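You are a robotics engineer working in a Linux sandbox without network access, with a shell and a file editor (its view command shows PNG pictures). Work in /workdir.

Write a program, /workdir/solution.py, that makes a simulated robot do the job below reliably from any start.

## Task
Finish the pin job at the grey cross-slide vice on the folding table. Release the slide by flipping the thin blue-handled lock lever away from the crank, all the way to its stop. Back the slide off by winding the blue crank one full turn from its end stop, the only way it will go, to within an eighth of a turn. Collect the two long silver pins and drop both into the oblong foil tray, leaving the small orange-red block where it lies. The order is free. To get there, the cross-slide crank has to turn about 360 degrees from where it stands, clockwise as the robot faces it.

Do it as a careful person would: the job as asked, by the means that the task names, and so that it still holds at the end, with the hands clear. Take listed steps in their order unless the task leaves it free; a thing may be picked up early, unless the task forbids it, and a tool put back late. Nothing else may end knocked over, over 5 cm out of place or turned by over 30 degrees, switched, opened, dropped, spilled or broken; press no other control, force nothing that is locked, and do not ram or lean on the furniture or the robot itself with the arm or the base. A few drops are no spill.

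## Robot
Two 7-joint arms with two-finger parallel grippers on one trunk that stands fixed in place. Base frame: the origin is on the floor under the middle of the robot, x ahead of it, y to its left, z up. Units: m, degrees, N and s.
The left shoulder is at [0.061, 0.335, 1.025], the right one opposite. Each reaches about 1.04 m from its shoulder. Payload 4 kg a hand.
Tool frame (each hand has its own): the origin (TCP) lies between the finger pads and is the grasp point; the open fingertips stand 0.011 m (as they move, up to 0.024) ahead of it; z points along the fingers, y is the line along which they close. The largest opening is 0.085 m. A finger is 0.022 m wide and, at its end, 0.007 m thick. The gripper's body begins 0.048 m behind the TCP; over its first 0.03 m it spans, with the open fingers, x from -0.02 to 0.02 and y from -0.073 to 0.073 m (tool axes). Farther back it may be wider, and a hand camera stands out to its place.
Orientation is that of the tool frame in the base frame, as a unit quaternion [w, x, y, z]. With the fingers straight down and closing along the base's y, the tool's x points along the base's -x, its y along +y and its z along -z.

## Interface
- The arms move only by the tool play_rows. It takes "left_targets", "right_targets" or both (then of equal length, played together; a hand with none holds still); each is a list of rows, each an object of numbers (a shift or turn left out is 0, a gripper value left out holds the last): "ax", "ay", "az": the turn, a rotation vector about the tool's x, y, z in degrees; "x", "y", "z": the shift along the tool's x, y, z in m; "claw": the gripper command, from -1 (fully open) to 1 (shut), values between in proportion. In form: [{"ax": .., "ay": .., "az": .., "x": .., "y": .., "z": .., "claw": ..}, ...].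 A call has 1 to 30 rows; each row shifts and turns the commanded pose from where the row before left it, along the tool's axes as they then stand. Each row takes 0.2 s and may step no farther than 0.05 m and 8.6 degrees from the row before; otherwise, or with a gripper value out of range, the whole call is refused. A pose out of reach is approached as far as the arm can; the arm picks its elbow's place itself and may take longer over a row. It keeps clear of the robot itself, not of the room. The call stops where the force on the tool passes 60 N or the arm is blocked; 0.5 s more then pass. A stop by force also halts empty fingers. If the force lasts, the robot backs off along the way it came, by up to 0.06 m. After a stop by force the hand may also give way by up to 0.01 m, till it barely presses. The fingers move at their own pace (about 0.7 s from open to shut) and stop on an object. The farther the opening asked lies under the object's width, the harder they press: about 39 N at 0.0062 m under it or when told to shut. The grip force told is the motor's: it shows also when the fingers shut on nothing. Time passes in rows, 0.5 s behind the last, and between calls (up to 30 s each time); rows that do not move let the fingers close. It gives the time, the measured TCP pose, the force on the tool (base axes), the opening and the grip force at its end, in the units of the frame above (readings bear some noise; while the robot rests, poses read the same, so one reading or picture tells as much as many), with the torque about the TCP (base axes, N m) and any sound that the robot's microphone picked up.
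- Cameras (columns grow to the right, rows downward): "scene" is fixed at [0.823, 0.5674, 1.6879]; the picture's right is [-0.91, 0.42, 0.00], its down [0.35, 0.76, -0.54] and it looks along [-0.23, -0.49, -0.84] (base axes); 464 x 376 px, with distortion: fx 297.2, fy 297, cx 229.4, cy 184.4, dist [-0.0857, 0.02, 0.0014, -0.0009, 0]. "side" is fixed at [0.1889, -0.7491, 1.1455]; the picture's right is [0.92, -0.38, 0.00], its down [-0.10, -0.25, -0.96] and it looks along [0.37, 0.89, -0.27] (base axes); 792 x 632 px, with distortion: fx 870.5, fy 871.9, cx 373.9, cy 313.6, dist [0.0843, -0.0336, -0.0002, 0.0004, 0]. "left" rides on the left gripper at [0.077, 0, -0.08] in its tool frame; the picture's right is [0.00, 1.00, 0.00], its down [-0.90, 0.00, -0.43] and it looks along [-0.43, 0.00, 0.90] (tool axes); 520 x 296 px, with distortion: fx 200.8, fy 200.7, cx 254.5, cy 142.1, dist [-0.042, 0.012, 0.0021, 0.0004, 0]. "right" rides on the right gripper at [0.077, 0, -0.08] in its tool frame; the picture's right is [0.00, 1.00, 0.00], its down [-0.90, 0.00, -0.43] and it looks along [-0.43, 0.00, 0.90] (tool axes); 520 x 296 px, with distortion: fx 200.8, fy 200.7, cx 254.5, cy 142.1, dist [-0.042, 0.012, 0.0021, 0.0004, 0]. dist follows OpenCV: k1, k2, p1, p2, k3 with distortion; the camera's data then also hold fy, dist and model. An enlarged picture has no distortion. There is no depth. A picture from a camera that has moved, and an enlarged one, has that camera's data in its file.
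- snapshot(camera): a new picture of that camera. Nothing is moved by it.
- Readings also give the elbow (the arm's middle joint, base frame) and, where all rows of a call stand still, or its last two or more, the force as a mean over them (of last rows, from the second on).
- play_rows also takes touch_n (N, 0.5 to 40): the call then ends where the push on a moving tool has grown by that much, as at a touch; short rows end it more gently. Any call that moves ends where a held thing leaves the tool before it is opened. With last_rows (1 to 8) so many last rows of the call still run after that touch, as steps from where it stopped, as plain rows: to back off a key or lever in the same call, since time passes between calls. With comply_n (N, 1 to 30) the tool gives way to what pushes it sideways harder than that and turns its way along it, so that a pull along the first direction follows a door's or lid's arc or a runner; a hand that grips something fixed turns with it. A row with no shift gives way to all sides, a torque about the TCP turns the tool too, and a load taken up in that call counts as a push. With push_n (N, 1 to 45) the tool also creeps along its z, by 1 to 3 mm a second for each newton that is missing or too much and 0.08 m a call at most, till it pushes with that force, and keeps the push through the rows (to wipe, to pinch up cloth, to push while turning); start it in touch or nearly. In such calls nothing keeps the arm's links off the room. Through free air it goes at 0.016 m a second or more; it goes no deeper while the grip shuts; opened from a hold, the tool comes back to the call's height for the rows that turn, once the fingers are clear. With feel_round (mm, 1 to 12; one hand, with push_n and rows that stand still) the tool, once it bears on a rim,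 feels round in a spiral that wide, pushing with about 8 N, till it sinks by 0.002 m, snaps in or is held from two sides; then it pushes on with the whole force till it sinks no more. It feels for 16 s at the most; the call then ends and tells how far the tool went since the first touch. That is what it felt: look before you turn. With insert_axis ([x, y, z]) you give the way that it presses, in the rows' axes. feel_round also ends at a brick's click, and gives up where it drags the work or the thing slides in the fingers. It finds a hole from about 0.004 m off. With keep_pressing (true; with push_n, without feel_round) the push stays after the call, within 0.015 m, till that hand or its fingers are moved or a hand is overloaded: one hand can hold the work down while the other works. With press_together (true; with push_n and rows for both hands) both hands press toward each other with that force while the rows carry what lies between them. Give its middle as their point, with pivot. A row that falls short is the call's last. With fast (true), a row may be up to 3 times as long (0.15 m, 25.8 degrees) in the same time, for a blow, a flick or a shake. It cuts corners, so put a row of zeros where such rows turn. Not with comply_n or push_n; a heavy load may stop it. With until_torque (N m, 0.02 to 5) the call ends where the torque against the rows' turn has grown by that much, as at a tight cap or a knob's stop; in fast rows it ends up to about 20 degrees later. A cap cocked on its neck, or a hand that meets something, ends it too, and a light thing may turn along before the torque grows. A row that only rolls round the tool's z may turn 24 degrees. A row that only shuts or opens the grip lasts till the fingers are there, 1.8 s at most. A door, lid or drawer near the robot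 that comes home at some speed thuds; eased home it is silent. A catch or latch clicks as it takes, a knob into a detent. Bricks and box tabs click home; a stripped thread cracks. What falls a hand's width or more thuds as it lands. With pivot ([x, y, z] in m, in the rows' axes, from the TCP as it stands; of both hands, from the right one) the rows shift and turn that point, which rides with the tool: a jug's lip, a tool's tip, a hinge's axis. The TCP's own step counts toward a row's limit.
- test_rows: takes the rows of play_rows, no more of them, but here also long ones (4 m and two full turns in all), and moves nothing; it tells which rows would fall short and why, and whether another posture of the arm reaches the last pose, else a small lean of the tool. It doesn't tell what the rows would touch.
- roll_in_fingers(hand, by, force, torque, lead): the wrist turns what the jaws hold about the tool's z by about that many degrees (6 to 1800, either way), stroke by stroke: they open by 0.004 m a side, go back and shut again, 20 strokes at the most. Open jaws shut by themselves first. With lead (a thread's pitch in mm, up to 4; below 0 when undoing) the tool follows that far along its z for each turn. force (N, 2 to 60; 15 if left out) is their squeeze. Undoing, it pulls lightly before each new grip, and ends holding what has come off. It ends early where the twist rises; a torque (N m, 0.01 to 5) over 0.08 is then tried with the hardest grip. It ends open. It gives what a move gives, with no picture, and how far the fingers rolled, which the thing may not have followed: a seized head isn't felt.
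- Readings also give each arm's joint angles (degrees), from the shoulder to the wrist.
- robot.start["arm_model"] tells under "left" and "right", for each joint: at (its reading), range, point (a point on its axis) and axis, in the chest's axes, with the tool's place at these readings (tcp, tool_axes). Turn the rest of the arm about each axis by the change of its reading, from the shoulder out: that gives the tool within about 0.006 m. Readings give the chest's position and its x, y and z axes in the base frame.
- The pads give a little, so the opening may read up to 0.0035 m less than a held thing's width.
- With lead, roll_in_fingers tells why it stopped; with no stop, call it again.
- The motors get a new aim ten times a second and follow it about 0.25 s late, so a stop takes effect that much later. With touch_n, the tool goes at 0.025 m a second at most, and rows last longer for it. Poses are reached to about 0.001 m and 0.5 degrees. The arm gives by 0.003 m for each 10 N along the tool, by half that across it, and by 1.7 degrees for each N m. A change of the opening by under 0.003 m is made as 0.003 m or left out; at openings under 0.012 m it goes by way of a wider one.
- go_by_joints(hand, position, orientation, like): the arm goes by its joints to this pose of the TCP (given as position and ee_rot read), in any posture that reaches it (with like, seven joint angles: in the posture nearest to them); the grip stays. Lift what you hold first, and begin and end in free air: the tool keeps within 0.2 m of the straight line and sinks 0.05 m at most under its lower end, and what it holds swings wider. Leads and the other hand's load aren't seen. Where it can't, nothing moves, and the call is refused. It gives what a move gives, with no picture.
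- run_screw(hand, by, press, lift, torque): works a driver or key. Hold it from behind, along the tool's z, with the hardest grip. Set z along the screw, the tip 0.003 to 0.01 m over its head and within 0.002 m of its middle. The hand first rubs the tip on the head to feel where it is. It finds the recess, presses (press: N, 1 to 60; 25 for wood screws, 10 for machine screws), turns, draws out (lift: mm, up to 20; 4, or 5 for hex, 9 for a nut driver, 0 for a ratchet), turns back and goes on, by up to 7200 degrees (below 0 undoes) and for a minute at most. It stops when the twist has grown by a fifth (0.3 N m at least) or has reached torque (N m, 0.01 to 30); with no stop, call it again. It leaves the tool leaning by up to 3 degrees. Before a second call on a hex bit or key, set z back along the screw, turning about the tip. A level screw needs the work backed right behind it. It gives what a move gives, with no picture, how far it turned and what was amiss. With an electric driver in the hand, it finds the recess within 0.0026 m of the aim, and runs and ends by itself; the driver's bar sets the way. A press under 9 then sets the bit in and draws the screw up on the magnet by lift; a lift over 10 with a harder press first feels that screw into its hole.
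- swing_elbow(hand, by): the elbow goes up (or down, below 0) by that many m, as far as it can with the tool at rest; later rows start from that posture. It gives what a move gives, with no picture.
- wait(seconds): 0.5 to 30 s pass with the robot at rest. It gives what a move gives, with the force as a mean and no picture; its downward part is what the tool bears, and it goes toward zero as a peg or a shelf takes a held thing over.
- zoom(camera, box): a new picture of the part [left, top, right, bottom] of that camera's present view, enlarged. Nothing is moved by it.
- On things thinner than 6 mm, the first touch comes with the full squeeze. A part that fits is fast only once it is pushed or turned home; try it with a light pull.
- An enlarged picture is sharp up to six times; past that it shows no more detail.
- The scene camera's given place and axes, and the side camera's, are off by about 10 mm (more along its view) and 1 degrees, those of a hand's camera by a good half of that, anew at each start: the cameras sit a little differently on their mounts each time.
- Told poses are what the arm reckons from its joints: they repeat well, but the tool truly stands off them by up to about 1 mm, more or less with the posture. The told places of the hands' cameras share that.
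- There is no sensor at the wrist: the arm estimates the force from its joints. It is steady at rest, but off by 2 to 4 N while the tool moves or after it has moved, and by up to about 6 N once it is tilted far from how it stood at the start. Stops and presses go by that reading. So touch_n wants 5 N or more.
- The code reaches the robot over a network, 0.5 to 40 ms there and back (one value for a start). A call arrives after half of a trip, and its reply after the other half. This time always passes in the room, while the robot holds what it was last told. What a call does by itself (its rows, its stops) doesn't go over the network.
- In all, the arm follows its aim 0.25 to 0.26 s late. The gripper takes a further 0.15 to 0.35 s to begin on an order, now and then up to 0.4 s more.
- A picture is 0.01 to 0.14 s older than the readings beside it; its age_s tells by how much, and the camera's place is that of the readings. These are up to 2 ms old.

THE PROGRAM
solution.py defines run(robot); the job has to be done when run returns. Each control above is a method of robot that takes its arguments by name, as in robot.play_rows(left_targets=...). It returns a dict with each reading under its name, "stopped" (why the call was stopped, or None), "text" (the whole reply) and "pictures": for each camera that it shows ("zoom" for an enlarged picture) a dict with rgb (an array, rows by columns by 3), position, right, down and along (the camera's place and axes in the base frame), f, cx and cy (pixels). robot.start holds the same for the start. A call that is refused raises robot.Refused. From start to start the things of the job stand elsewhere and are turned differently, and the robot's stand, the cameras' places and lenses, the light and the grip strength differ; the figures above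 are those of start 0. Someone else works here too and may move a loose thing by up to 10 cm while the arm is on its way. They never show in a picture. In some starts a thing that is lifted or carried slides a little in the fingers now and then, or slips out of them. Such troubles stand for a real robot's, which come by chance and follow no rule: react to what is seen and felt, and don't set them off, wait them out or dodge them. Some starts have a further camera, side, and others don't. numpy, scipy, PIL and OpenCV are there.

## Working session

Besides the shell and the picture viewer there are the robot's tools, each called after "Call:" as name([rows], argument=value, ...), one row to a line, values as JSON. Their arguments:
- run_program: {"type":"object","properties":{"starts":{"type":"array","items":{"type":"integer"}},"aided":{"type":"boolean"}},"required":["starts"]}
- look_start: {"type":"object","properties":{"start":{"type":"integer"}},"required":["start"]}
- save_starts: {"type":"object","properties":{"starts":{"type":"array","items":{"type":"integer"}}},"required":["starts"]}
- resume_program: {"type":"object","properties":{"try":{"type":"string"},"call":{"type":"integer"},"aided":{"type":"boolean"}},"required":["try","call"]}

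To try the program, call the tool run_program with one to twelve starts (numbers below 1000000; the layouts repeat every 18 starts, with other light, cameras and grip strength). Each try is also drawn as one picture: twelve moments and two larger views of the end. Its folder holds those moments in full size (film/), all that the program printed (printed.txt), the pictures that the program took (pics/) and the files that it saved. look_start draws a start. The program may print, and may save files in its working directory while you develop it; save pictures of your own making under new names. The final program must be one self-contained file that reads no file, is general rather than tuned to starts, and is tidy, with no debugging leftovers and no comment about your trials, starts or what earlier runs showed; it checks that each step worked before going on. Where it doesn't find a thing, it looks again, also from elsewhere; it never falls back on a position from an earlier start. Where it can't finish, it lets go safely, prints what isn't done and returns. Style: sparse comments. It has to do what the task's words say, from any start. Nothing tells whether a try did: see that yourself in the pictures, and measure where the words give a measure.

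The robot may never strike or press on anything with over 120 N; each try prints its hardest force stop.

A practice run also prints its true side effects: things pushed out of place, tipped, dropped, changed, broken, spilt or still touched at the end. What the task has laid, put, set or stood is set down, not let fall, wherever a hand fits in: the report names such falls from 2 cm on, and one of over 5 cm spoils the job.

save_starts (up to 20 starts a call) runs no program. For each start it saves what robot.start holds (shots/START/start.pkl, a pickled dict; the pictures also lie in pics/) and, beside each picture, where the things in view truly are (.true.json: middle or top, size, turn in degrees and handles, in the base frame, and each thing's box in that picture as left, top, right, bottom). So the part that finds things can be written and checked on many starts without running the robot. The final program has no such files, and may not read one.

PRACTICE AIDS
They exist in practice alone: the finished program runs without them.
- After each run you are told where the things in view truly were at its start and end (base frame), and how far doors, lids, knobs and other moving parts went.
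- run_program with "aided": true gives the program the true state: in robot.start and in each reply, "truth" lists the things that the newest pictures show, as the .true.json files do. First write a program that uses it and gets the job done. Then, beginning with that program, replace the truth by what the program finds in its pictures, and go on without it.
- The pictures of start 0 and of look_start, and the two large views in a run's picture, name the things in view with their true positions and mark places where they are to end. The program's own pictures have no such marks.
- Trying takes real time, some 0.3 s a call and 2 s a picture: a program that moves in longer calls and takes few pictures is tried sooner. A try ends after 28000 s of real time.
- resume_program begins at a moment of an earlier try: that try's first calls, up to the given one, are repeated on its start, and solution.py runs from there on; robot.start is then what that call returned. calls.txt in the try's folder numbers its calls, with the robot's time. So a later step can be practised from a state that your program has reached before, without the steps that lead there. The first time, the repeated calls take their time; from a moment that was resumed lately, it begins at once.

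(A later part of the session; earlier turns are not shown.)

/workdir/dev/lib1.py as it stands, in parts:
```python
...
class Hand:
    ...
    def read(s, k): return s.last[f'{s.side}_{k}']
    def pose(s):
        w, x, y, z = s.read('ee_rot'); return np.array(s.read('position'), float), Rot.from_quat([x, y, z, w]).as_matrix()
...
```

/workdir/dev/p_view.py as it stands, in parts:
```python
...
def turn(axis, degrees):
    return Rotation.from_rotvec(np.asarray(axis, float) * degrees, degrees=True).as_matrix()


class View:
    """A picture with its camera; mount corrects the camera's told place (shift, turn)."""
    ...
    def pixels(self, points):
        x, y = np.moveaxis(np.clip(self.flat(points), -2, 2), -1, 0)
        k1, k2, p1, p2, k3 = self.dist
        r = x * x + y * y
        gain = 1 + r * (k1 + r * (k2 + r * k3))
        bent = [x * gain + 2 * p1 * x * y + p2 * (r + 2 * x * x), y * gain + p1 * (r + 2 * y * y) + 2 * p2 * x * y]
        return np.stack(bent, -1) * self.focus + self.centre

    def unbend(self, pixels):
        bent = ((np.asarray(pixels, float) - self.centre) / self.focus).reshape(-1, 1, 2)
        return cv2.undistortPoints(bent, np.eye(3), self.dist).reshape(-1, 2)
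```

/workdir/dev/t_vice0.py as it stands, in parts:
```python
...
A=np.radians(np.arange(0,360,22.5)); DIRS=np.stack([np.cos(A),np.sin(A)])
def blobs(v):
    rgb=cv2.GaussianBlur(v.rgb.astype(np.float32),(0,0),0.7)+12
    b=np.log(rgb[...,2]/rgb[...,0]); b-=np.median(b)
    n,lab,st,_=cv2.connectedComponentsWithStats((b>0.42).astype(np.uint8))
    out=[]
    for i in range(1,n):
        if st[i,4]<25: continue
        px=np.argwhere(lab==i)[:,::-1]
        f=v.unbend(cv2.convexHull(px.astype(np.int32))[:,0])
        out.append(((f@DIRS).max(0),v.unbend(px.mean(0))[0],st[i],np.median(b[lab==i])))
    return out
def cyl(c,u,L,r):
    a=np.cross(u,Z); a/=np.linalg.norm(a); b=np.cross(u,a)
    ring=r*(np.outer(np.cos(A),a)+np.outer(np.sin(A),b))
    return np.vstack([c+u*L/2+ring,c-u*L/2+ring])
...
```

View /workdir/m1.png

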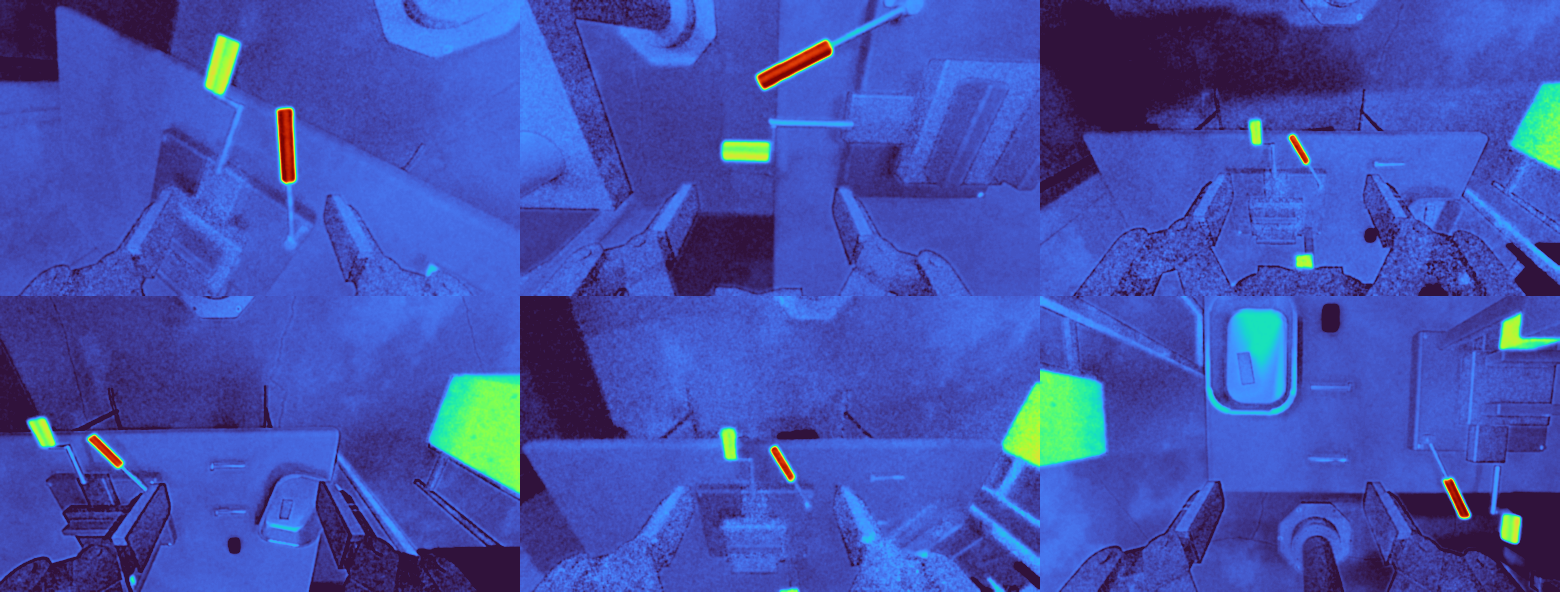

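```bash
cd /workdir; python3 - <<'E'
s=open('dev/t_vice0.py').read()
a=s.index('def blobs'); b=s.index('def cyl')
s=s[:a]+'''def blobs(v):
    rgb=cv2.GaussianBlur(v.rgb.astype(np.float32),(0,0),0.7)
    rgb/=np.median((rgb+5)/(rgb.mean(2,keepdims=True)+5),axis=(0,1))
    b=(rgb[...,2]-rgb[...,0])/(rgb.mean(2)+25)
    n,lab,st,_=cv2.connectedComponentsWithStats((b>0.2).astype(np.uint8))
    out=[]
    for i in range(1,n):
        if st[i,4]<25: continue
        level=np.percentile(b[lab==i],75)
        px=np.argwhere((lab==i)&(b>level/2))[:,::-1]
        f=v.unbend(cv2.convexHull(px.astype(np.int32))[:,0])
        out.append(((f@DIRS).max(0),v.unbend(px.mean(0))[0],st[i],level))
    return out
'''+s[b:]
open('dev/t_vice0.py','w').write(s)
E
python3 dev/t_vice0.py
```

```text
005_start0     0.1   0.1   1.7  -0.0  -1.6   0.8  27.2   4.2  57.6  11.7  88.0   8.4  -2.4  -0.3   0.1   0.3   0.0  -0.1 rms 0.39 blue 0.46 0.86
006_start1     1.3   2.3   1.3   0.2  -0.1   0.2  27.4   3.7  57.2  11.7  86.9   8.3   3.0  -4.9  -0.9  -0.1  -0.1  -0.3 rms 0.48 blue 0.47 0.84
006_start10   -0.2   2.6   1.6   0.2   1.2   0.0  27.1   3.4  57.2  11.6  87.7   8.2   1.8  -1.7  -0.8  -0.1   0.1   0.0 rms 0.48 blue 0.42 0.83
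006_start11   -0.4   3.5   1.4  -1.7  -0.5   0.9  27.2   3.8  56.7  11.6  86.1   8.2   1.4  -1.8  -0.4   0.1  -0.0   0.1 rms 0.48 blue 0.40 0.85
006_start12    1.0   2.0  -0.7   1.9   0.8  -2.1  27.2   3.0  57.7  11.8  88.4   8.3   1.5  -6.1  -0.1   0.1   0.2   0.2 rms 0.53 blue 0.44 0.87
006_start2     0.8   2.5   2.2  -2.0  -3.6   0.6  27.3   3.1  55.0  11.0  84.3   7.9   0.6   0.6   0.2   0.1  -0.1   0.0 rms 0.57 blue 0.40 0.85
006_start3     1.3   4.5   0.3  -1.0  -2.5  -1.1  27.1   4.2  53.7  10.7  83.8   7.8  -2.0   0.5  -0.0   0.4   0.2  -0.1 rms 0.51 blue 0.43 0.84
006_start4     0.6   3.1   0.6  -0.2  -1.1  -0.4  26.7   3.5  56.7  11.5  86.3   7.9   6.8  -6.1  -0.6   0.1  -0.1  -0.3 rms 0.60 blue 0.42 0.85
006_start5     0.7   5.0   0.9  -1.0  -2.1   0.2  26.6   3.3  55.0  10.8  83.3   7.8   4.9  -5.7  -0.5  -0.4  -0.2   0.5 rms 0.51 blue 0.44 0.85
006_start6    -1.2   2.6   2.3  -2.3  -1.2   0.3  27.6   2.7  56.2  11.4  86.0   8.2   3.1   7.8   1.1   0.4   0.1  -0.1 rms 0.49 blue 0.45 0.84
006_start7     0.6   0.3   1.7   0.8  -0.3  -0.6  27.3   2.8  58.7  12.1  89.0   8.3   5.7  -2.3  -0.4  -0.2  -0.3  -0.3 rms 0.52 blue 0.44 0.86
006_start8     0.1   2.0   1.4  -0.6  -0.2   0.8  27.3   3.5  57.3  11.9  87.2   8.2  -2.6  -3.7  -0.1   0.1   0.1   0.1 rms 0.53 blue 0.46 0.86
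006_start9    -0.5  -0.3   0.4   1.4   0.9  -1.0  27.2   3.7  58.9  11.9  90.2   8.5   6.1  -2.9  -0.3   0.2  -0.2  -0.3 rms 0.50 blue 0.43 0.84
```

```bash
cd /workdir; cat > dev/t_tray0.py <<'E'
import pickle,glob
exec(open('dev/p_view.py').read())
ims=[]
for f in ['runs/006_start10','runs/006_start12']:
  for z,tag in ((0.795,'Az'),(0.749,'B0z')):
    d=[d for d in pickle.load(open(f+'/data.pkl','rb')) if d['tag']==tag][0]
    t=[t for t in d['truth'] if 'pan' in t['name']][0]
    v=View(d['pic']); R=turn(Z,t['yaw'])
    a,b=np.meshgrid(np.arange(-0.14,0.14,0.0004),np.arange(-0.1,0.1,0.0004))
    P=np.array([*t['centre'][:2],z])+a[...,None]*R[:,0]+b[...,None]*R[:,1]
    uv=v.pixels(P).astype(np.float32)
    im=cv2.remap(v.rgb[...,::-1].copy(),uv[...,0],uv[...,1],cv2.INTER_CUBIC)
    for k in range(0,700,50): cv2.line(im,(k,0),(k,500),(0,200,0),1); cv2.line(im,(0,k),(700,k),(0,200,0),1)
    ims.append(im)
cv2.imwrite('m1.png',np.vstack([np.hstack(ims[:2]),np.hstack(ims[2:])]))
E
python3 dev/t_tray0.py
```

```text
(no output)
```

View /workdir/m1.png

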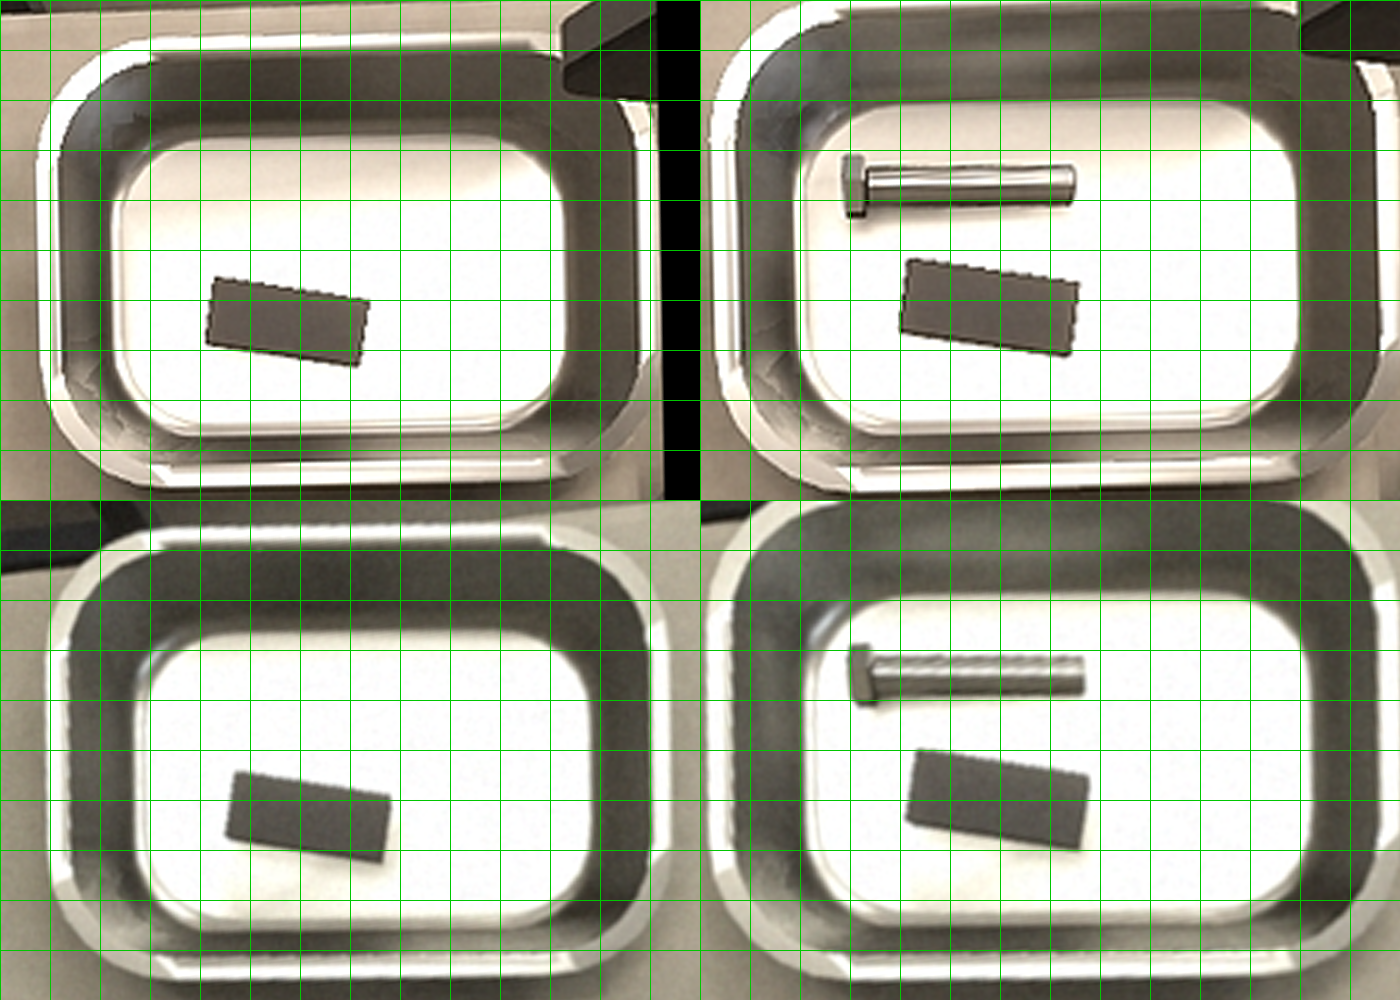

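```bash
cd /workdir; cat > dev/p_flat.py <<'E'


PIN_LENGTH, PIN_WIDTH, PIN_HEIGHT = 0.092, 0.016, 0.010
TRAY_RIM, TRAY_FLOOR, TRAY_HEIGHT = (0.1205, 0.0855, 0.045), (0.099, 0.065, 0.035), 0.05


def outside(local, shape):
    """Signed distance from a rounded rectangle (half length, half width, corner radius)."""
    over = np.abs(local[..., :2]) - shape[:2] + shape[2]
    return np.linalg.norm(np.maximum(over, 0), axis=-1) + np.minimum(over.max(-1), 0) - shape[2]


class Pose:
    """A place with a heading, for things that lie level."""

    def __init__(self, place, yaw, score=0.0):
        self.place, self.yaw, self.score = np.array(place, float), yaw, score
        self.axes = turn(Z, yaw)

    def world(self, local):
        return self.place + np.asarray(local, float) @ self.axes.T

    def local(self, points):
        return (points - self.place) @ self.axes


def grid(half, cell):
    steps = np.arange(-round(half / cell), round(half / cell) + 1) * cell
    x, y = np.meshgrid(steps, steps)
    return np.stack([x, y, 0 * x], -1)


def match(image, kernel):
    return cv2.filter2D(image.astype(np.float32), -1, kernel.astype(np.float32), borderType=cv2.BORDER_CONSTANT)


class Plan:
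    """A picture laid flat on the level plane through middle, with the strength and direction of its edges."""

    def __init__(self, view, middle, half, cell):
        self.view, self.cell = view, cell
        self.points = grid(half, cell) + middle
        u, v = np.moveaxis(view.pixels(self.points).astype(np.float32), -1, 0)
        grey = cv2.GaussianBlur(view.rgb.astype(np.float32).mean(2), (0, 0), 0.6)
        self.seen = (u > 2) & (v > 2) & (u < grey.shape[1] - 3) & (v < grey.shape[0] - 3)
        self.shade = np.log(cv2.remap(grey, u, v, cv2.INTER_LINEAR, borderMode=cv2.BORDER_REPLICATE) + 15)
        dy, dx = np.gradient(cv2.GaussianBlur(self.shade, (0, 0), 0.001 / cell), cell)
        slope = dx + 1j * dy
        self.grain = self.seen * slope ** 2 / (np.abs(slope) ** 2 + 14.0 ** 2)

    def peak(self, score, yaw):
        at = np.unravel_index(np.argmax(score), score.shape)
        return Pose(self.points[at], yaw, float(score[at]))


def find_tray(view, near, half):
    """The tray's rim as the best match of its outline; near lies at table height."""

    def best(plan, yaws):
        found = []
        for yaw in yaws:
            gap = outside(grid(0.15, plan.cell) @ turn(Z, yaw), TRAY_RIM)
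            dy, dx = np.gradient(gap, plan.cell)
            band = np.exp(-(gap / 0.006) ** 4)
            normal = (dx + 1j * dy) ** 2 * band / band.sum()
            found.append(plan.peak(match(plan.grain.real, normal.real) + match(plan.grain.imag, normal.imag), yaw))
        return max(found, key=lambda pose: pose.score)

    rough = best(Plan(view, near + Z * TRAY_HEIGHT, half + 0.15, 0.003), range(0, 180, 6))
    fine = best(Plan(view, rough.place, 0.165, 0.0015), rough.yaw + np.arange(-4, 5))
    return Pose(fine.place - Z * TRAY_HEIGHT, fine.yaw, fine.score)


def pin_scores(plan, open_to, yaw):
    """High where lengthwise edges fill a pin's outline from end to end and the ground round it is plain."""
    along, across = np.moveaxis((grid(0.07, plan.cell) @ turn(Z, yaw))[..., :2], -1, 0)
    lines = open_to * (plan.grain * -np.exp(-2j * np.radians(yaw))).real
    busy = open_to * np.abs(plan.grain)
    body = (np.abs(across) < 0.011) & (np.abs(along) < PIN_LENGTH / 2 + 0.002)
    parts = [body & (across * side >= 0) & (np.abs(along - at) < 0.013) for at in (-0.026, 0, 0.026) for side in (-1, 1)]
    fill = np.array([match(lines, part / part.sum()) for part in parts])
    flanks = (np.abs(np.abs(across) - 0.021) < 0.005) & (np.abs(along) < 0.05)
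    ends = (np.abs(across) < 0.012) & (np.abs(np.abs(along) - 0.058) < 0.007)
    clutter = sum(match(busy, part) / (match(open_to, part) + 0.1 * part.sum()) for part in (flanks, ends))
    return fill.min(0) * 0.6 + match(busy, body / body.sum()) * 0.4 - clutter * 0.5


def find_pins(view, near, half, visible):
    """Pin-like bars lying round near, best first; visible tells which points count."""
    plan = Plan(view, near + Z * PIN_HEIGHT, half + 0.06, 0.002)
    open_to = plan.seen & visible(plan.points)
    yaws = np.arange(0, 180, 10)
    scores = np.array([pin_scores(plan, open_to, yaw) for yaw in yaws])
    pins = []
    for _ in range(4):
        rough = max((plan.peak(score, yaw) for score, yaw in zip(scores, yaws)), key=lambda pose: pose.score)
        if rough.score < 0.05:
            break
        scores[:, outside(rough.local(plan.points), (0.06, 0.015, 0.01)) < 0] = 0
        close = Plan(view, rough.place, 0.08, 0.001)
        open_close = close.seen & visible(close.points)
        beside = np.linalg.norm(close.points - rough.place, axis=-1) < 0.012
        pins.append(max((close.peak(pin_scores(close, open_close, yaw) * beside, yaw)
                         for yaw in rough.yaw + np.arange(-6, 7, 2)), key=lambda pose: pose.score))
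    return sorted(pins, key=lambda pose: -pose.score)
E
cat > dev/t_flat.py <<'E'
import pickle,glob,time,sys,collections
exec(open('dev/p_view.py').read()+open('dev/p_flat.py').read())
S=collections.defaultdict(list)
t0=time.time()
for f in sorted(glob.glob('runs/00[56]*/data.pkl')):
    D=pickle.load(open(f,'rb')); T={t['name']:t for t in D[0]['truth']}
    tr=T['foil pan']; c=np.array([*tr['centre'][:2],0.745])
    for d in D:
        if d['tag'] in ('A','Az','over0','over1','after0','after1','B1'):
            p=find_tray(View(d['pic']),np.array([0.75,0.25,0.745]),0.25)
            S[d['tag']].append('%.2f(%d,%d)'%(p.score,1000*np.linalg.norm(p.place-c),(p.yaw-tr['yaw']+90)%180-90))
for k,v in S.items(): print(k,*v)
print(time.time()-t0)
E
python3 dev/t_flat.py
```

```text
A 0.83(10,0) 0.77(8,1) 0.67(4,0) 0.61(9,0) 0.77(1,0) 0.72(7,2) 0.63(5,1) 0.68(8,-2) 0.79(4,0) 0.82(8,1) 0.64(8,1) 0.68(9,-1) 0.57(13,-1)
Az 0.81(10,0) 0.77(8,1) 0.65(5,-1) 0.55(10,1) 0.79(2,-1) 0.70(6,1) 0.59(5,0) 0.60(10,-1) 0.79(4,0) 0.80(8,1) 0.55(7,1) 0.58(6,-2) 0.49(13,-1)
over0 0.54(9,0) 0.38(8,1) 0.37(15,-2) 0.37(4,0) 0.41(7,2) 0.37(9,1) 0.41(40,-1) 0.28(293,-50) 0.41(6,0) 0.40(5,-1) 0.38(10,0) 0.38(4,-1) 0.35(4,0)
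after0 0.66(8,1) 0.49(6,0) 0.53(3,0) 0.47(4,0) 0.60(2,1) 0.47(6,1) 0.49(0,1) 0.41(13,-2) 0.50(6,0) 0.47(7,-1) 0.46(8,-1) 0.49(1,-1) 0.47(6,0)
over1 0.41(9,1) 0.43(8,3) 0.37(4,-1) 0.42(4,0) 0.41(2,0) 0.42(4,1) 0.45(5,1) 0.34(13,2) 0.46(6,0) 0.43(13,2) 0.48(7,1) 0.46(4,0) 0.45(4,1)
after1 0.54(10,1) 0.61(6,2) 0.51(3,-1) 0.56(7,1) 0.51(2,0) 0.64(6,1) 0.50(4,-1) 0.45(11,-4) 0.64(6,0) 0.64(7,1) 0.63(5,0) 0.67(3,0) 0.61(6,1)
B1 0.82(10,0) 0.79(8,1) 0.66(4,0) 0.60(9,0) 0.74(2,-1) 0.73(6,1) 0.64(7,0) 0.68(8,-1) 0.80(4,0) 0.81(8,1) 0.63(8,0) 0.69(4,-1) 0.55(12,-3)
36.79838943481445
```

```bash
cd /workdir; cat > dev/t_pins.py <<'E'
import pickle,glob,time,sys,collections
exec(open('dev/p_view.py').read()+open('dev/p_flat.py').read())
S=collections.defaultdict(list)
t0=time.time(); n=0
for f in sorted(glob.glob('runs/00[56]*/data.pkl')):
    D=pickle.load(open(f,'rb')); T={t['name']:t for t in D[0]['truth']}
    tr=T['foil pan']; tray=Pose([*tr['centre'][:2],0.745],tr['yaw']); vp=np.array(T['cross-slide crank']['pivot'])
    for d in D:
        if d['tag'] in ('A','Az','pre0','pre1','B0','B1'):
            v=View(d['pic'])
            def visible(P):
                k=(0.795-P[...,2:])/(v.place[2]-P[...,2:]); Q=P+(v.place-P)*k
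                return (outside(tray.local(Q),TRAY_RIM)>0.012)&(outside(tray.local(P),TRAY_FLOOR)>0.012)&(P[...,1]>vp[1]+0.2)
            pins=find_pins(v,np.array([0.75,0.15,0.745]),0.25,visible); n+=1
            tp=[np.array(t['centre']) for t in d['truth'] if 'pin' in t['name'] and outside(tray.local(np.array(t['centre'])),TRAY_RIM)>0]
            good=[];bad=[]
            for p in pins:
                e=min([p.place-q for q in tp]+[np.ones(3)],key=np.linalg.norm)
                if np.linalg.norm(e)<0.03: good.append('%.2f(%d,%d,%d)'%(p.score,e[0]*1000,e[1]*1000,p.yaw-90))
                else: bad.append('!%.2f'%p.score+(str(p.place[:2].round(2)) if p.score>0.2 else ''))
            S[d['tag']].append(''.join(good+bad[:1])+('' if len(good)==len(tp) else ' MISS'))
for k,v in S.items(): print(k,*v)
print((time.time()-t0)/n)
E
python3 dev/t_pins.py
```

```text
A 0.31(-10,10,-10)0.30(-12,16,-12)!0.35[0.54 0.11] !0.30[0.49 0.12] MISS !0.32[0.51 0.11] MISS 0.39(3,1,-6)!0.41[0.48 0.18] MISS 0.38(4,1,2)!0.43[0.47 0.44] MISS 0.43(10,1,6)!0.43[0.51 0.11] MISS !0.38[0.54 0.07] MISS 0.34(9,-3,0)!0.41[0.56 0.4 ] MISS 0.30(-11,8,-12)!0.38[0.48 0.17] MISS !0.40[0.66 0.2 ] MISS 0.41(12,1,4)!0.37[0.49 0.21] MISS 0.28(11,-1,6)!0.40[0.8  0.23] MISS 0.36(3,6,0)!0.42[0.48 0.18] MISS
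Az 0.35(-6,13,-4)0.33(-9,10,-16)0.33(-1,13,4)0.31(1,14,10) MISS 0.26(13,5,8)0.23(-2,4,-12)!0.17 0.29(-9,1,-16)0.24(6,-1,6)!0.29[0.68 0.15] 0.37(12,-2,0)0.35(11,1,6)0.34(-8,1,-4)!0.24[0.75 0.18] MISS 0.35(5,0,2)0.29(-1,1,4)!0.31[0.76 0.17] 0.42(-3,0,-6)0.41(1,-1,0)!0.47[0.51 0.11] 0.36(-8,6,-4)0.33(-3,5,4)0.23(1,2,10)!0.31[0.89 0.11] MISS 0.40(6,3,6)0.31(15,3,10)!0.31[0.83 0.17] 0.35(7,7,8)0.35(-5,6,-14)0.28(4,6,6)!0.26[0.62 0.21] MISS 0.34(6,-1,10)!0.47[0.86 0.42] MISS 0.38(15,4,4)0.35(8,3,-4)0.35(8,3,-4)!0.32[0.51 0.14] MISS 0.32(-1,5,-8)0.29(15,-3,0)!0.39[0.81 0.22] 0.40(5,10,12)0.36(6,14,12)0.35(-7,11,-14)!0.29[0.76 0.21] MISS
pre0 0.53(6,7,0)0.32(-4,-1,-6)!0.28[0.82 0.17] 0.26(-8,-3,-18)0.24(-2,8,-4)!0.36[0.49 0.25] 0.34(-17,0,-16)0.29(-1,2,4)!0.29[0.45 0.21] 0.48(0,9,-4)0.36(17,3,4)0.35(-4,-1,-4)!0.35[0.6  0.38] MISS 0.37(3,7,8)0.34(-12,2,-14)!0.27[0.45 0.21] 0.42(-15,-3,-10)0.40(-1,0,8)0.39(-4,-5,-8)!0.32[0.72 0.19] MISS 0.49(0,9,0)!0.29[0.51 0.16] MISS 0.42(-25,-7,-10)0.40(1,0,6)!0.32[0.61 0.34] 0.47(5,11,0)0.33(-9,2,-10)!0.29[0.65 0.2 ] 0.47(-4,11,0)0.29(-16,5,-18)!0.25[0.56 0.41] 0.38(3,2,8)0.37(5,0,8)0.36(-10,-1,-8)!0.32[0.72 0.25] MISS 0.50(0,5,0)0.37(5,0,2)0.36(-7,-1,-10)!0.28[0.66 0.33] MISS 0.46(2,11,-4)0.37(16,4,6)0.37(-1,3,-8)!0.37[0.81 0.2 ] MISS
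B0 0.30(-11,12,-8)!0.32[0.54 0.11] !0.34[0.49 0.13] MISS !0.33[0.51 0.11] MISS 0.45(11,-2,0)!0.42[0.48 0.18] 0.37(2,0,2)!0.40[0.48 0.17] 0.47(10,1,2)!0.41[0.51 0.11] !0.36[0.53 0.37] MISS 0.33(10,-7,-2)!0.42[0.56 0.4 ] !0.41[0.48 0.18] MISS !0.38[0.66 0.2 ] MISS 0.33(15,6,10)0.32(9,5,-2)!0.39[0.49 0.21] MISS 0.29(12,0,2)!0.40[0.8  0.23] 0.40(-1,10,-2)!0.41[0.48 0.18]
pre1 0.36(13,0,14)!0.44[0.76 0.19] 0.26(-1,6,4)!0.34[0.99 0.3 ] 0.29(-3,2,-10)!0.46[0.88 0.4 ] 0.44(-1,4,-4)!0.36[0.6  0.21] 0.28(4,2,6)!0.61[0.88 0.4 ] 0.44(-2,2,-4)!0.48[0.88 0.4 ] 0.26(3,-1,20)!0.30[0.68 0.14] 0.37(-1,-4,6)!0.24[0.83 0.16] !0.60[0.88 0.4 ] MISS !0.33[0.87 0.25] MISS 0.38(-2,3,-2)!0.30[0.92 0.27] 0.47(0,5,0)!0.29[0.6  0.26] 0.46(6,6,4)!0.34[0.87 0.18]
B1 !0.35[0.55 0.11] !0.31[0.49 0.13] !0.30[0.69 0.15] !0.41[0.48 0.18] !0.39[0.48 0.17] !0.45[0.51 0.11] !0.36[0.54 0.37] !0.38[0.56 0.4 ] !0.42[0.48 0.18] !0.41[0.69 0.2 ] !0.38[0.49 0.2 ] !0.40[0.81 0.23] !0.44[0.48 0.18]
1.5660557013291578
```

```bash
cd /workdir; cat > dev/t_pinv.py <<'E'
import pickle,glob,time,sys,collections
exec(open('dev/p_view.py').read()+open('dev/p_flat.py').read())
rows=[]
for tag,k in (('A',1),('Az',1),('pre0',0),('over0',0)):
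    r1=[];r2=[]
    for f in sorted(glob.glob('runs/00[56]*/data.pkl')):
        D=pickle.load(open(f,'rb')); d=[d for d in D if d['tag']==tag][0]
        tp=sorted([t['centre'] for t in D[0]['truth'] if 'pin' in t['name']])[1 if tag!='pre0' else 0]
        p=Plan(View(d['pic']),np.array(tp),0.08,0.001)
        s=p.shade; r1.append(np.clip((s-np.median(s))*200+160,0,255)[:,25:-25])
        dy,dx=np.gradient(cv2.GaussianBlur(s,(0,0),1),0.001); r2.append(np.clip(np.hypot(dx,dy)*4,0,255)[:,25:-25])
    rows+=[np.hstack(r1),np.hstack(r2)]
cv2.imwrite('m1.png',np.vstack(rows).astype(np.uint8))
E
python3 dev/t_pinv.py
```

```text
(no output)
```

View /workdir/m1.png

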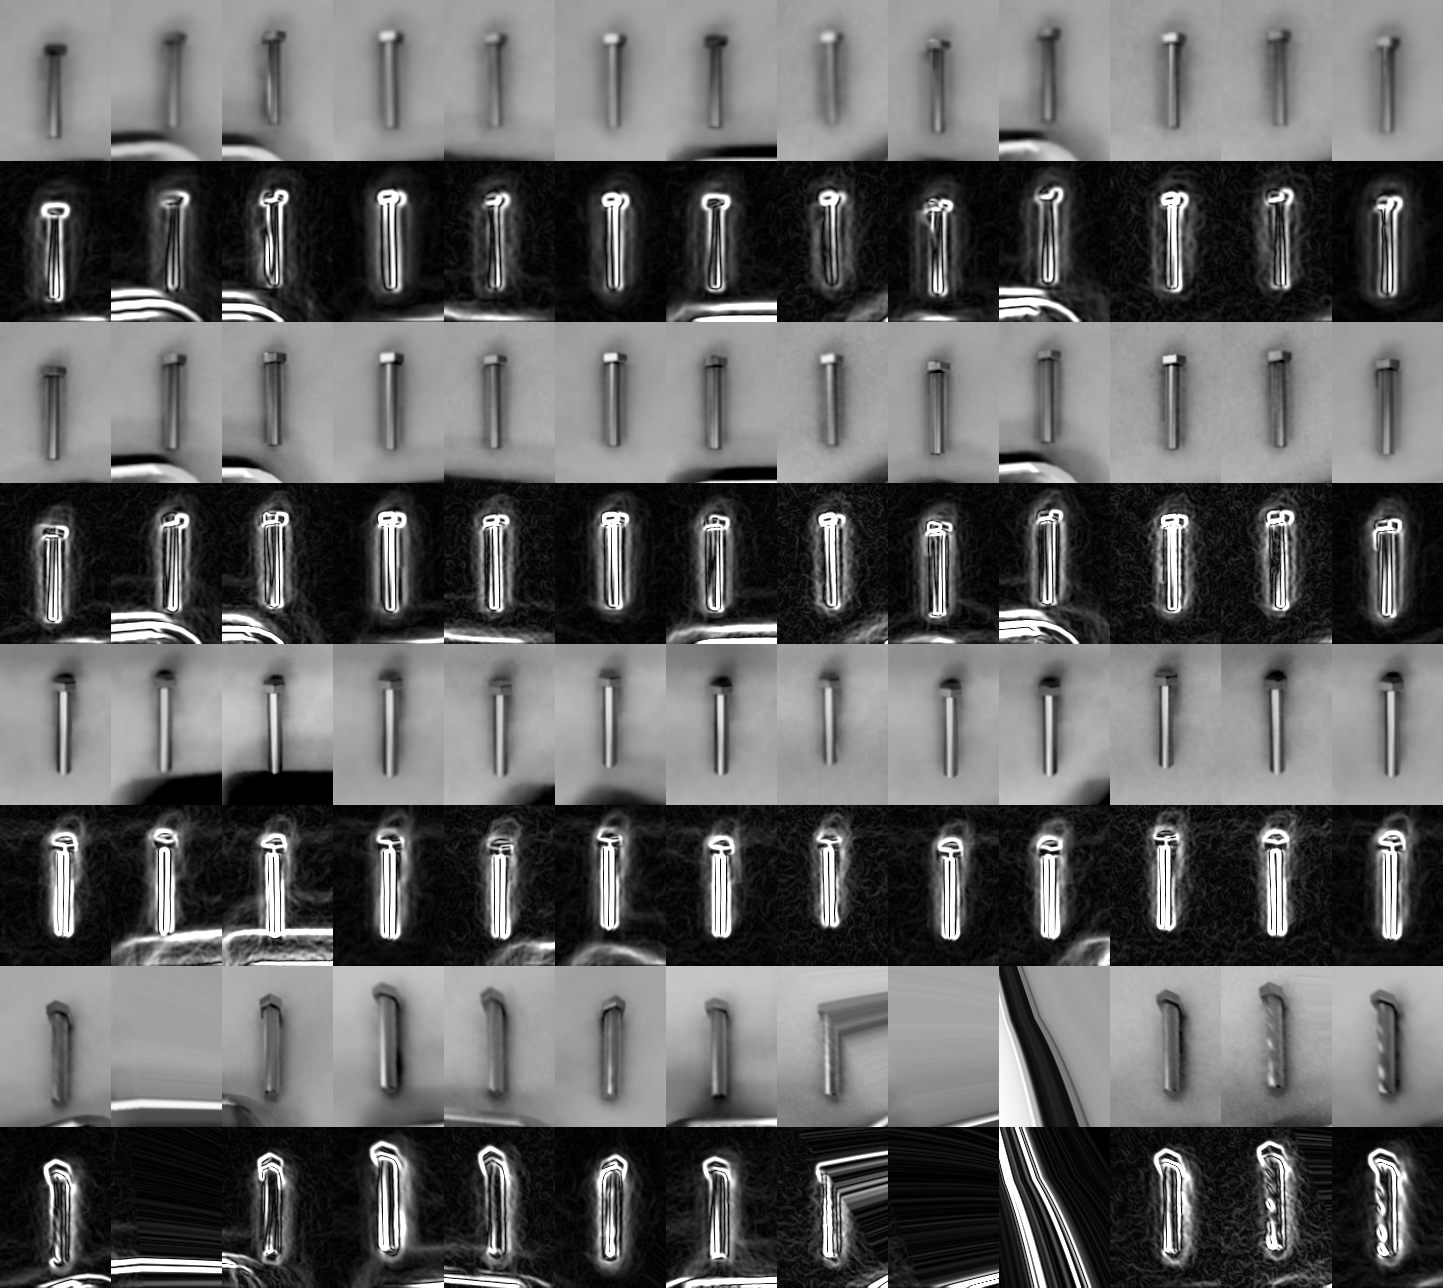

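```bash
cd /workdir; python3 - <<'E'
s=open('dev/p_flat.py').read()
s=s.replace('''        slope = dx + 1j * dy
        self.grain = self.seen * slope ** 2 / (np.abs(slope) ** 2 + 14.0 ** 2)
''','''        self.slope = self.seen * (dx + 1j * dy)

    def grain(self, knee):
        """Edge strength from 0 to 1, with twice the edge's direction as its phase."""
        return self.slope ** 2 / (np.abs(self.slope) ** 2 + knee ** 2)

    def dark_marks(self):
        size = 2 * round(0.016 / self.cell) + 1
        disc = cv2.getStructuringElement(cv2.MORPH_ELLIPSE, (size, size))
        return self.seen * np.clip(cv2.morphologyEx(self.shade, cv2.MORPH_BLACKHAT, disc) / 0.2 - 0.25, 0, 1)
''')
s=s.replace('''        found = []
        for yaw in yaws:''','''        grain, found = plan.grain(20), []
        for yaw in yaws:''').replace('plan.grain.real','grain.real').replace('plan.grain.imag','grain.imag')
a=s.index('def pin_scores')
s=s[:a]+'''def pin_scores(plan, visible, yaws):
    """High where a dark, sharp-edged bar fills a pin's outline and the ground round it is plain."""
    counts = plan.seen & visible(plan.points)
    grain = counts * plan.grain(40)
    dark = counts * plan.dark_marks()
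    scores = []
    for yaw in yaws:
        local = grid(0.075, plan.cell) @ turn(Z, yaw)
        gap = outside(local, (PIN_LENGTH / 2, PIN_WIDTH / 2, 0))
        bar = np.clip((0.004 - gap) / 0.004, 0, 1)
        lengthwise = -(grain * np.exp(-2j * np.radians(yaw))).real
        thirds = [bar * (np.abs(local[..., 0] - at) < 0.015) for at in (-0.028, 0, 0.028)]
        fill = np.min([match(dark + lengthwise, part / part.sum()) for part in thirds], 0)
        ring = np.abs(gap - 0.021) < 0.006
        beyond = ring & (np.abs(local[..., 1]) < 0.012)
        clutter = sum(match(np.abs(grain) + dark / 2, part) / (match(counts, part) + 0.1 * part.sum())
                      for part in (ring, beyond))
        scores.append((fill + match(dark + np.abs(grain), bar / bar.sum())) / 4 - clutter * 0.6)
    return np.array(scores)


def find_pins(view, near, half, visible):
    """Pin-like bars lying round near, best first; visible tells which points count."""
    plan = Plan(view, near + Z * PIN_HEIGHT, half + 0.06, 0.002)
    yaws = np.arange(0, 180, 10)
    scores = pin_scores(plan, visible, yaws)
    pins = []
    for _ in range(4):
        rough = max(map(plan.peak, scores, yaws), key=lambda pose: pose.score)
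        if rough.score < 0.1:
            break
        scores[:, outside(rough.local(plan.points), (0.07, 0.02, 0.01)) < 0] = 0
        close = Plan(view, rough.place, 0.085, 0.001)
        beside = np.linalg.norm(close.points - rough.place, axis=-1) < 0.008
        fine = rough.yaw + np.arange(-6, 7, 2)
        pins.append(max(map(close.peak, pin_scores(close, visible, fine) * beside, fine), key=lambda pose: pose.score))
    return sorted(pins, key=lambda pose: -pose.score)
'''
open('dev/p_flat.py','w').write(s)
E
sed -i "s/('A','Az','pre0','pre1','B0','B1')/('A','Az','pre0','pre1','B1')/" dev/t_pins.py; python3 dev/t_pins.py
```

```text
A 0.44(-1,6,0)0.43(-2,4,0)!0.43[0.48 0.12] 0.32(7,-2,4)0.29(5,-15,6)!0.43[0.49 0.13] 0.44(3,-2,-6)!0.39[0.46 0.1 ] MISS 0.47(3,-1,0)0.37(5,-9,-2)!0.41[0.45 0.11] !0.40[0.88 0.38] MISS 0.46(13,-4,-2)!0.41[0.46 0.12] MISS 0.55(2,-3,0)0.37(-6,-10,0)!0.42[0.48 0.07] 0.41(12,-7,0)0.29(1,-11,0)!0.38[0.49 0.11] 0.48(-2,5,0)!0.40[0.9 0.4] MISS 0.46(0,-9,0)0.40(-5,0,2)!0.52[0.87 0.43] 0.52(10,-5,4)0.49(15,-6,0)!0.38[0.46 0.15] 0.44(1,0,-2)0.38(3,-1,0)!0.38[0.46 0.15] 0.45(0,0,0)0.41(1,1,0)!0.41[0.45 0.12]
Az 0.54(0,6,0)0.49(-4,5,0)!0.52[0.85 0.44] 0.49(5,4,0)0.40(9,4,0)!0.26[0.88 0.44] 0.50(1,-2,0)0.41(-1,-8,-10)!0.37[0.81 0.42] 0.58(6,-5,-2)0.55(5,-4,0)!0.53[0.81 0.44] 0.47(0,-4,6)0.44(-3,-7,6)!0.56[0.81 0.44] 0.56(5,-4,4)0.56(13,-8,-2)!0.51[0.81 0.43] 0.58(-1,0,0)0.37(-6,-10,6)!0.57[0.86 0.38] 0.53(2,-4,0)0.51(11,-7,0)!0.32[0.59 0.37] 0.55(0,4,0)0.42(-2,-1,2)!0.55[0.81 0.43] 0.47(0,-8,0)0.38(-2,0,4)!0.60[0.86 0.43] 0.62(15,-2,0)0.58(10,-1,4)!0.34[0.51 0.14] 0.48(4,-2,-2)0.46(6,-6,0)!0.32[0.83 0.22] 0.52(2,3,2)0.49(2,2,4)!0.24[0.75 0.22]
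pre0 0.57(0,-6,0)0.55(10,-7,4)!0.36[0.48 0.31] 0.52(-10,-2,2)0.37(-1,-1,-6)!0.29[0.48 0.25] 0.55(-13,-5,-12)0.47(-2,-6,2)!0.32[0.9 0.4] 0.60(2,-3,-2)0.51(5,-7,4)0.35(15,-6,4)!0.17 MISS 0.54(-11,-6,-2)0.50(1,-6,6)!0.35[0.92 0.4 ] 0.61(-14,-5,0)0.52(2,-14,2)!0.34[0.9  0.36] 0.55(1,-3,2)0.46(-15,2,0)!0.38[0.47 0.26] 0.58(-23,-10,-2)0.53(-1,-9,2)!0.41[0.76 0.19] 0.53(8,-1,4)0.50(-7,-8,2)!0.41[0.92 0.39] 0.55(-4,-3,0)0.49(-19,0,2)!0.26[0.47 0.26] 0.61(-8,-7,-2)0.54(3,-13,4)!0.39[0.73 0.25] 0.63(-5,-6,-2)0.54(0,-9,0)!0.30[0.74 0.25] 0.62(2,-1,-2)0.52(7,-7,2)!0.28[0.74 0.21]
pre1 0.48(10,-8,10)!0.33[0.69 0.19] 0.36(-3,-4,12)!0.37[0.89 0.44] 0.47(2,-6,-6)!0.51[0.87 0.4 ] 0.50(5,-6,0)!0.33[1.03 0.38] 0.49(3,-7,0)!0.54[0.88 0.4 ] 0.52(3,-9,0)!0.51[0.86 0.4 ] 0.41(1,-11,12)!0.33[0.69 0.15] 0.50(-1,-10,6)!0.33[0.68 0.19] 0.45(9,-7,0)!0.57[0.88 0.4 ] 0.40(2,-8,-8)!0.40[0.85 0.26] 0.51(3,-10,0)!0.35[0.57 0.34] 0.50(2,-9,0)!0.32[0.6  0.26] 0.50(8,-7,0)!0.33[0.61 0.21]
B1 !0.41[0.48 0.12] !0.42[0.49 0.13] !0.41[0.46 0.1 ] !0.43[0.45 0.12] !0.47[0.88 0.39] !0.41[0.46 0.12] !0.42[0.48 0.07] !0.40[0.49 0.12] !0.40[0.45 0.12] !0.54[0.87 0.43] !0.37[0.46 0.15] !0.40[0.46 0.16] !0.41[0.45 0.12]
1.384045644906851
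```

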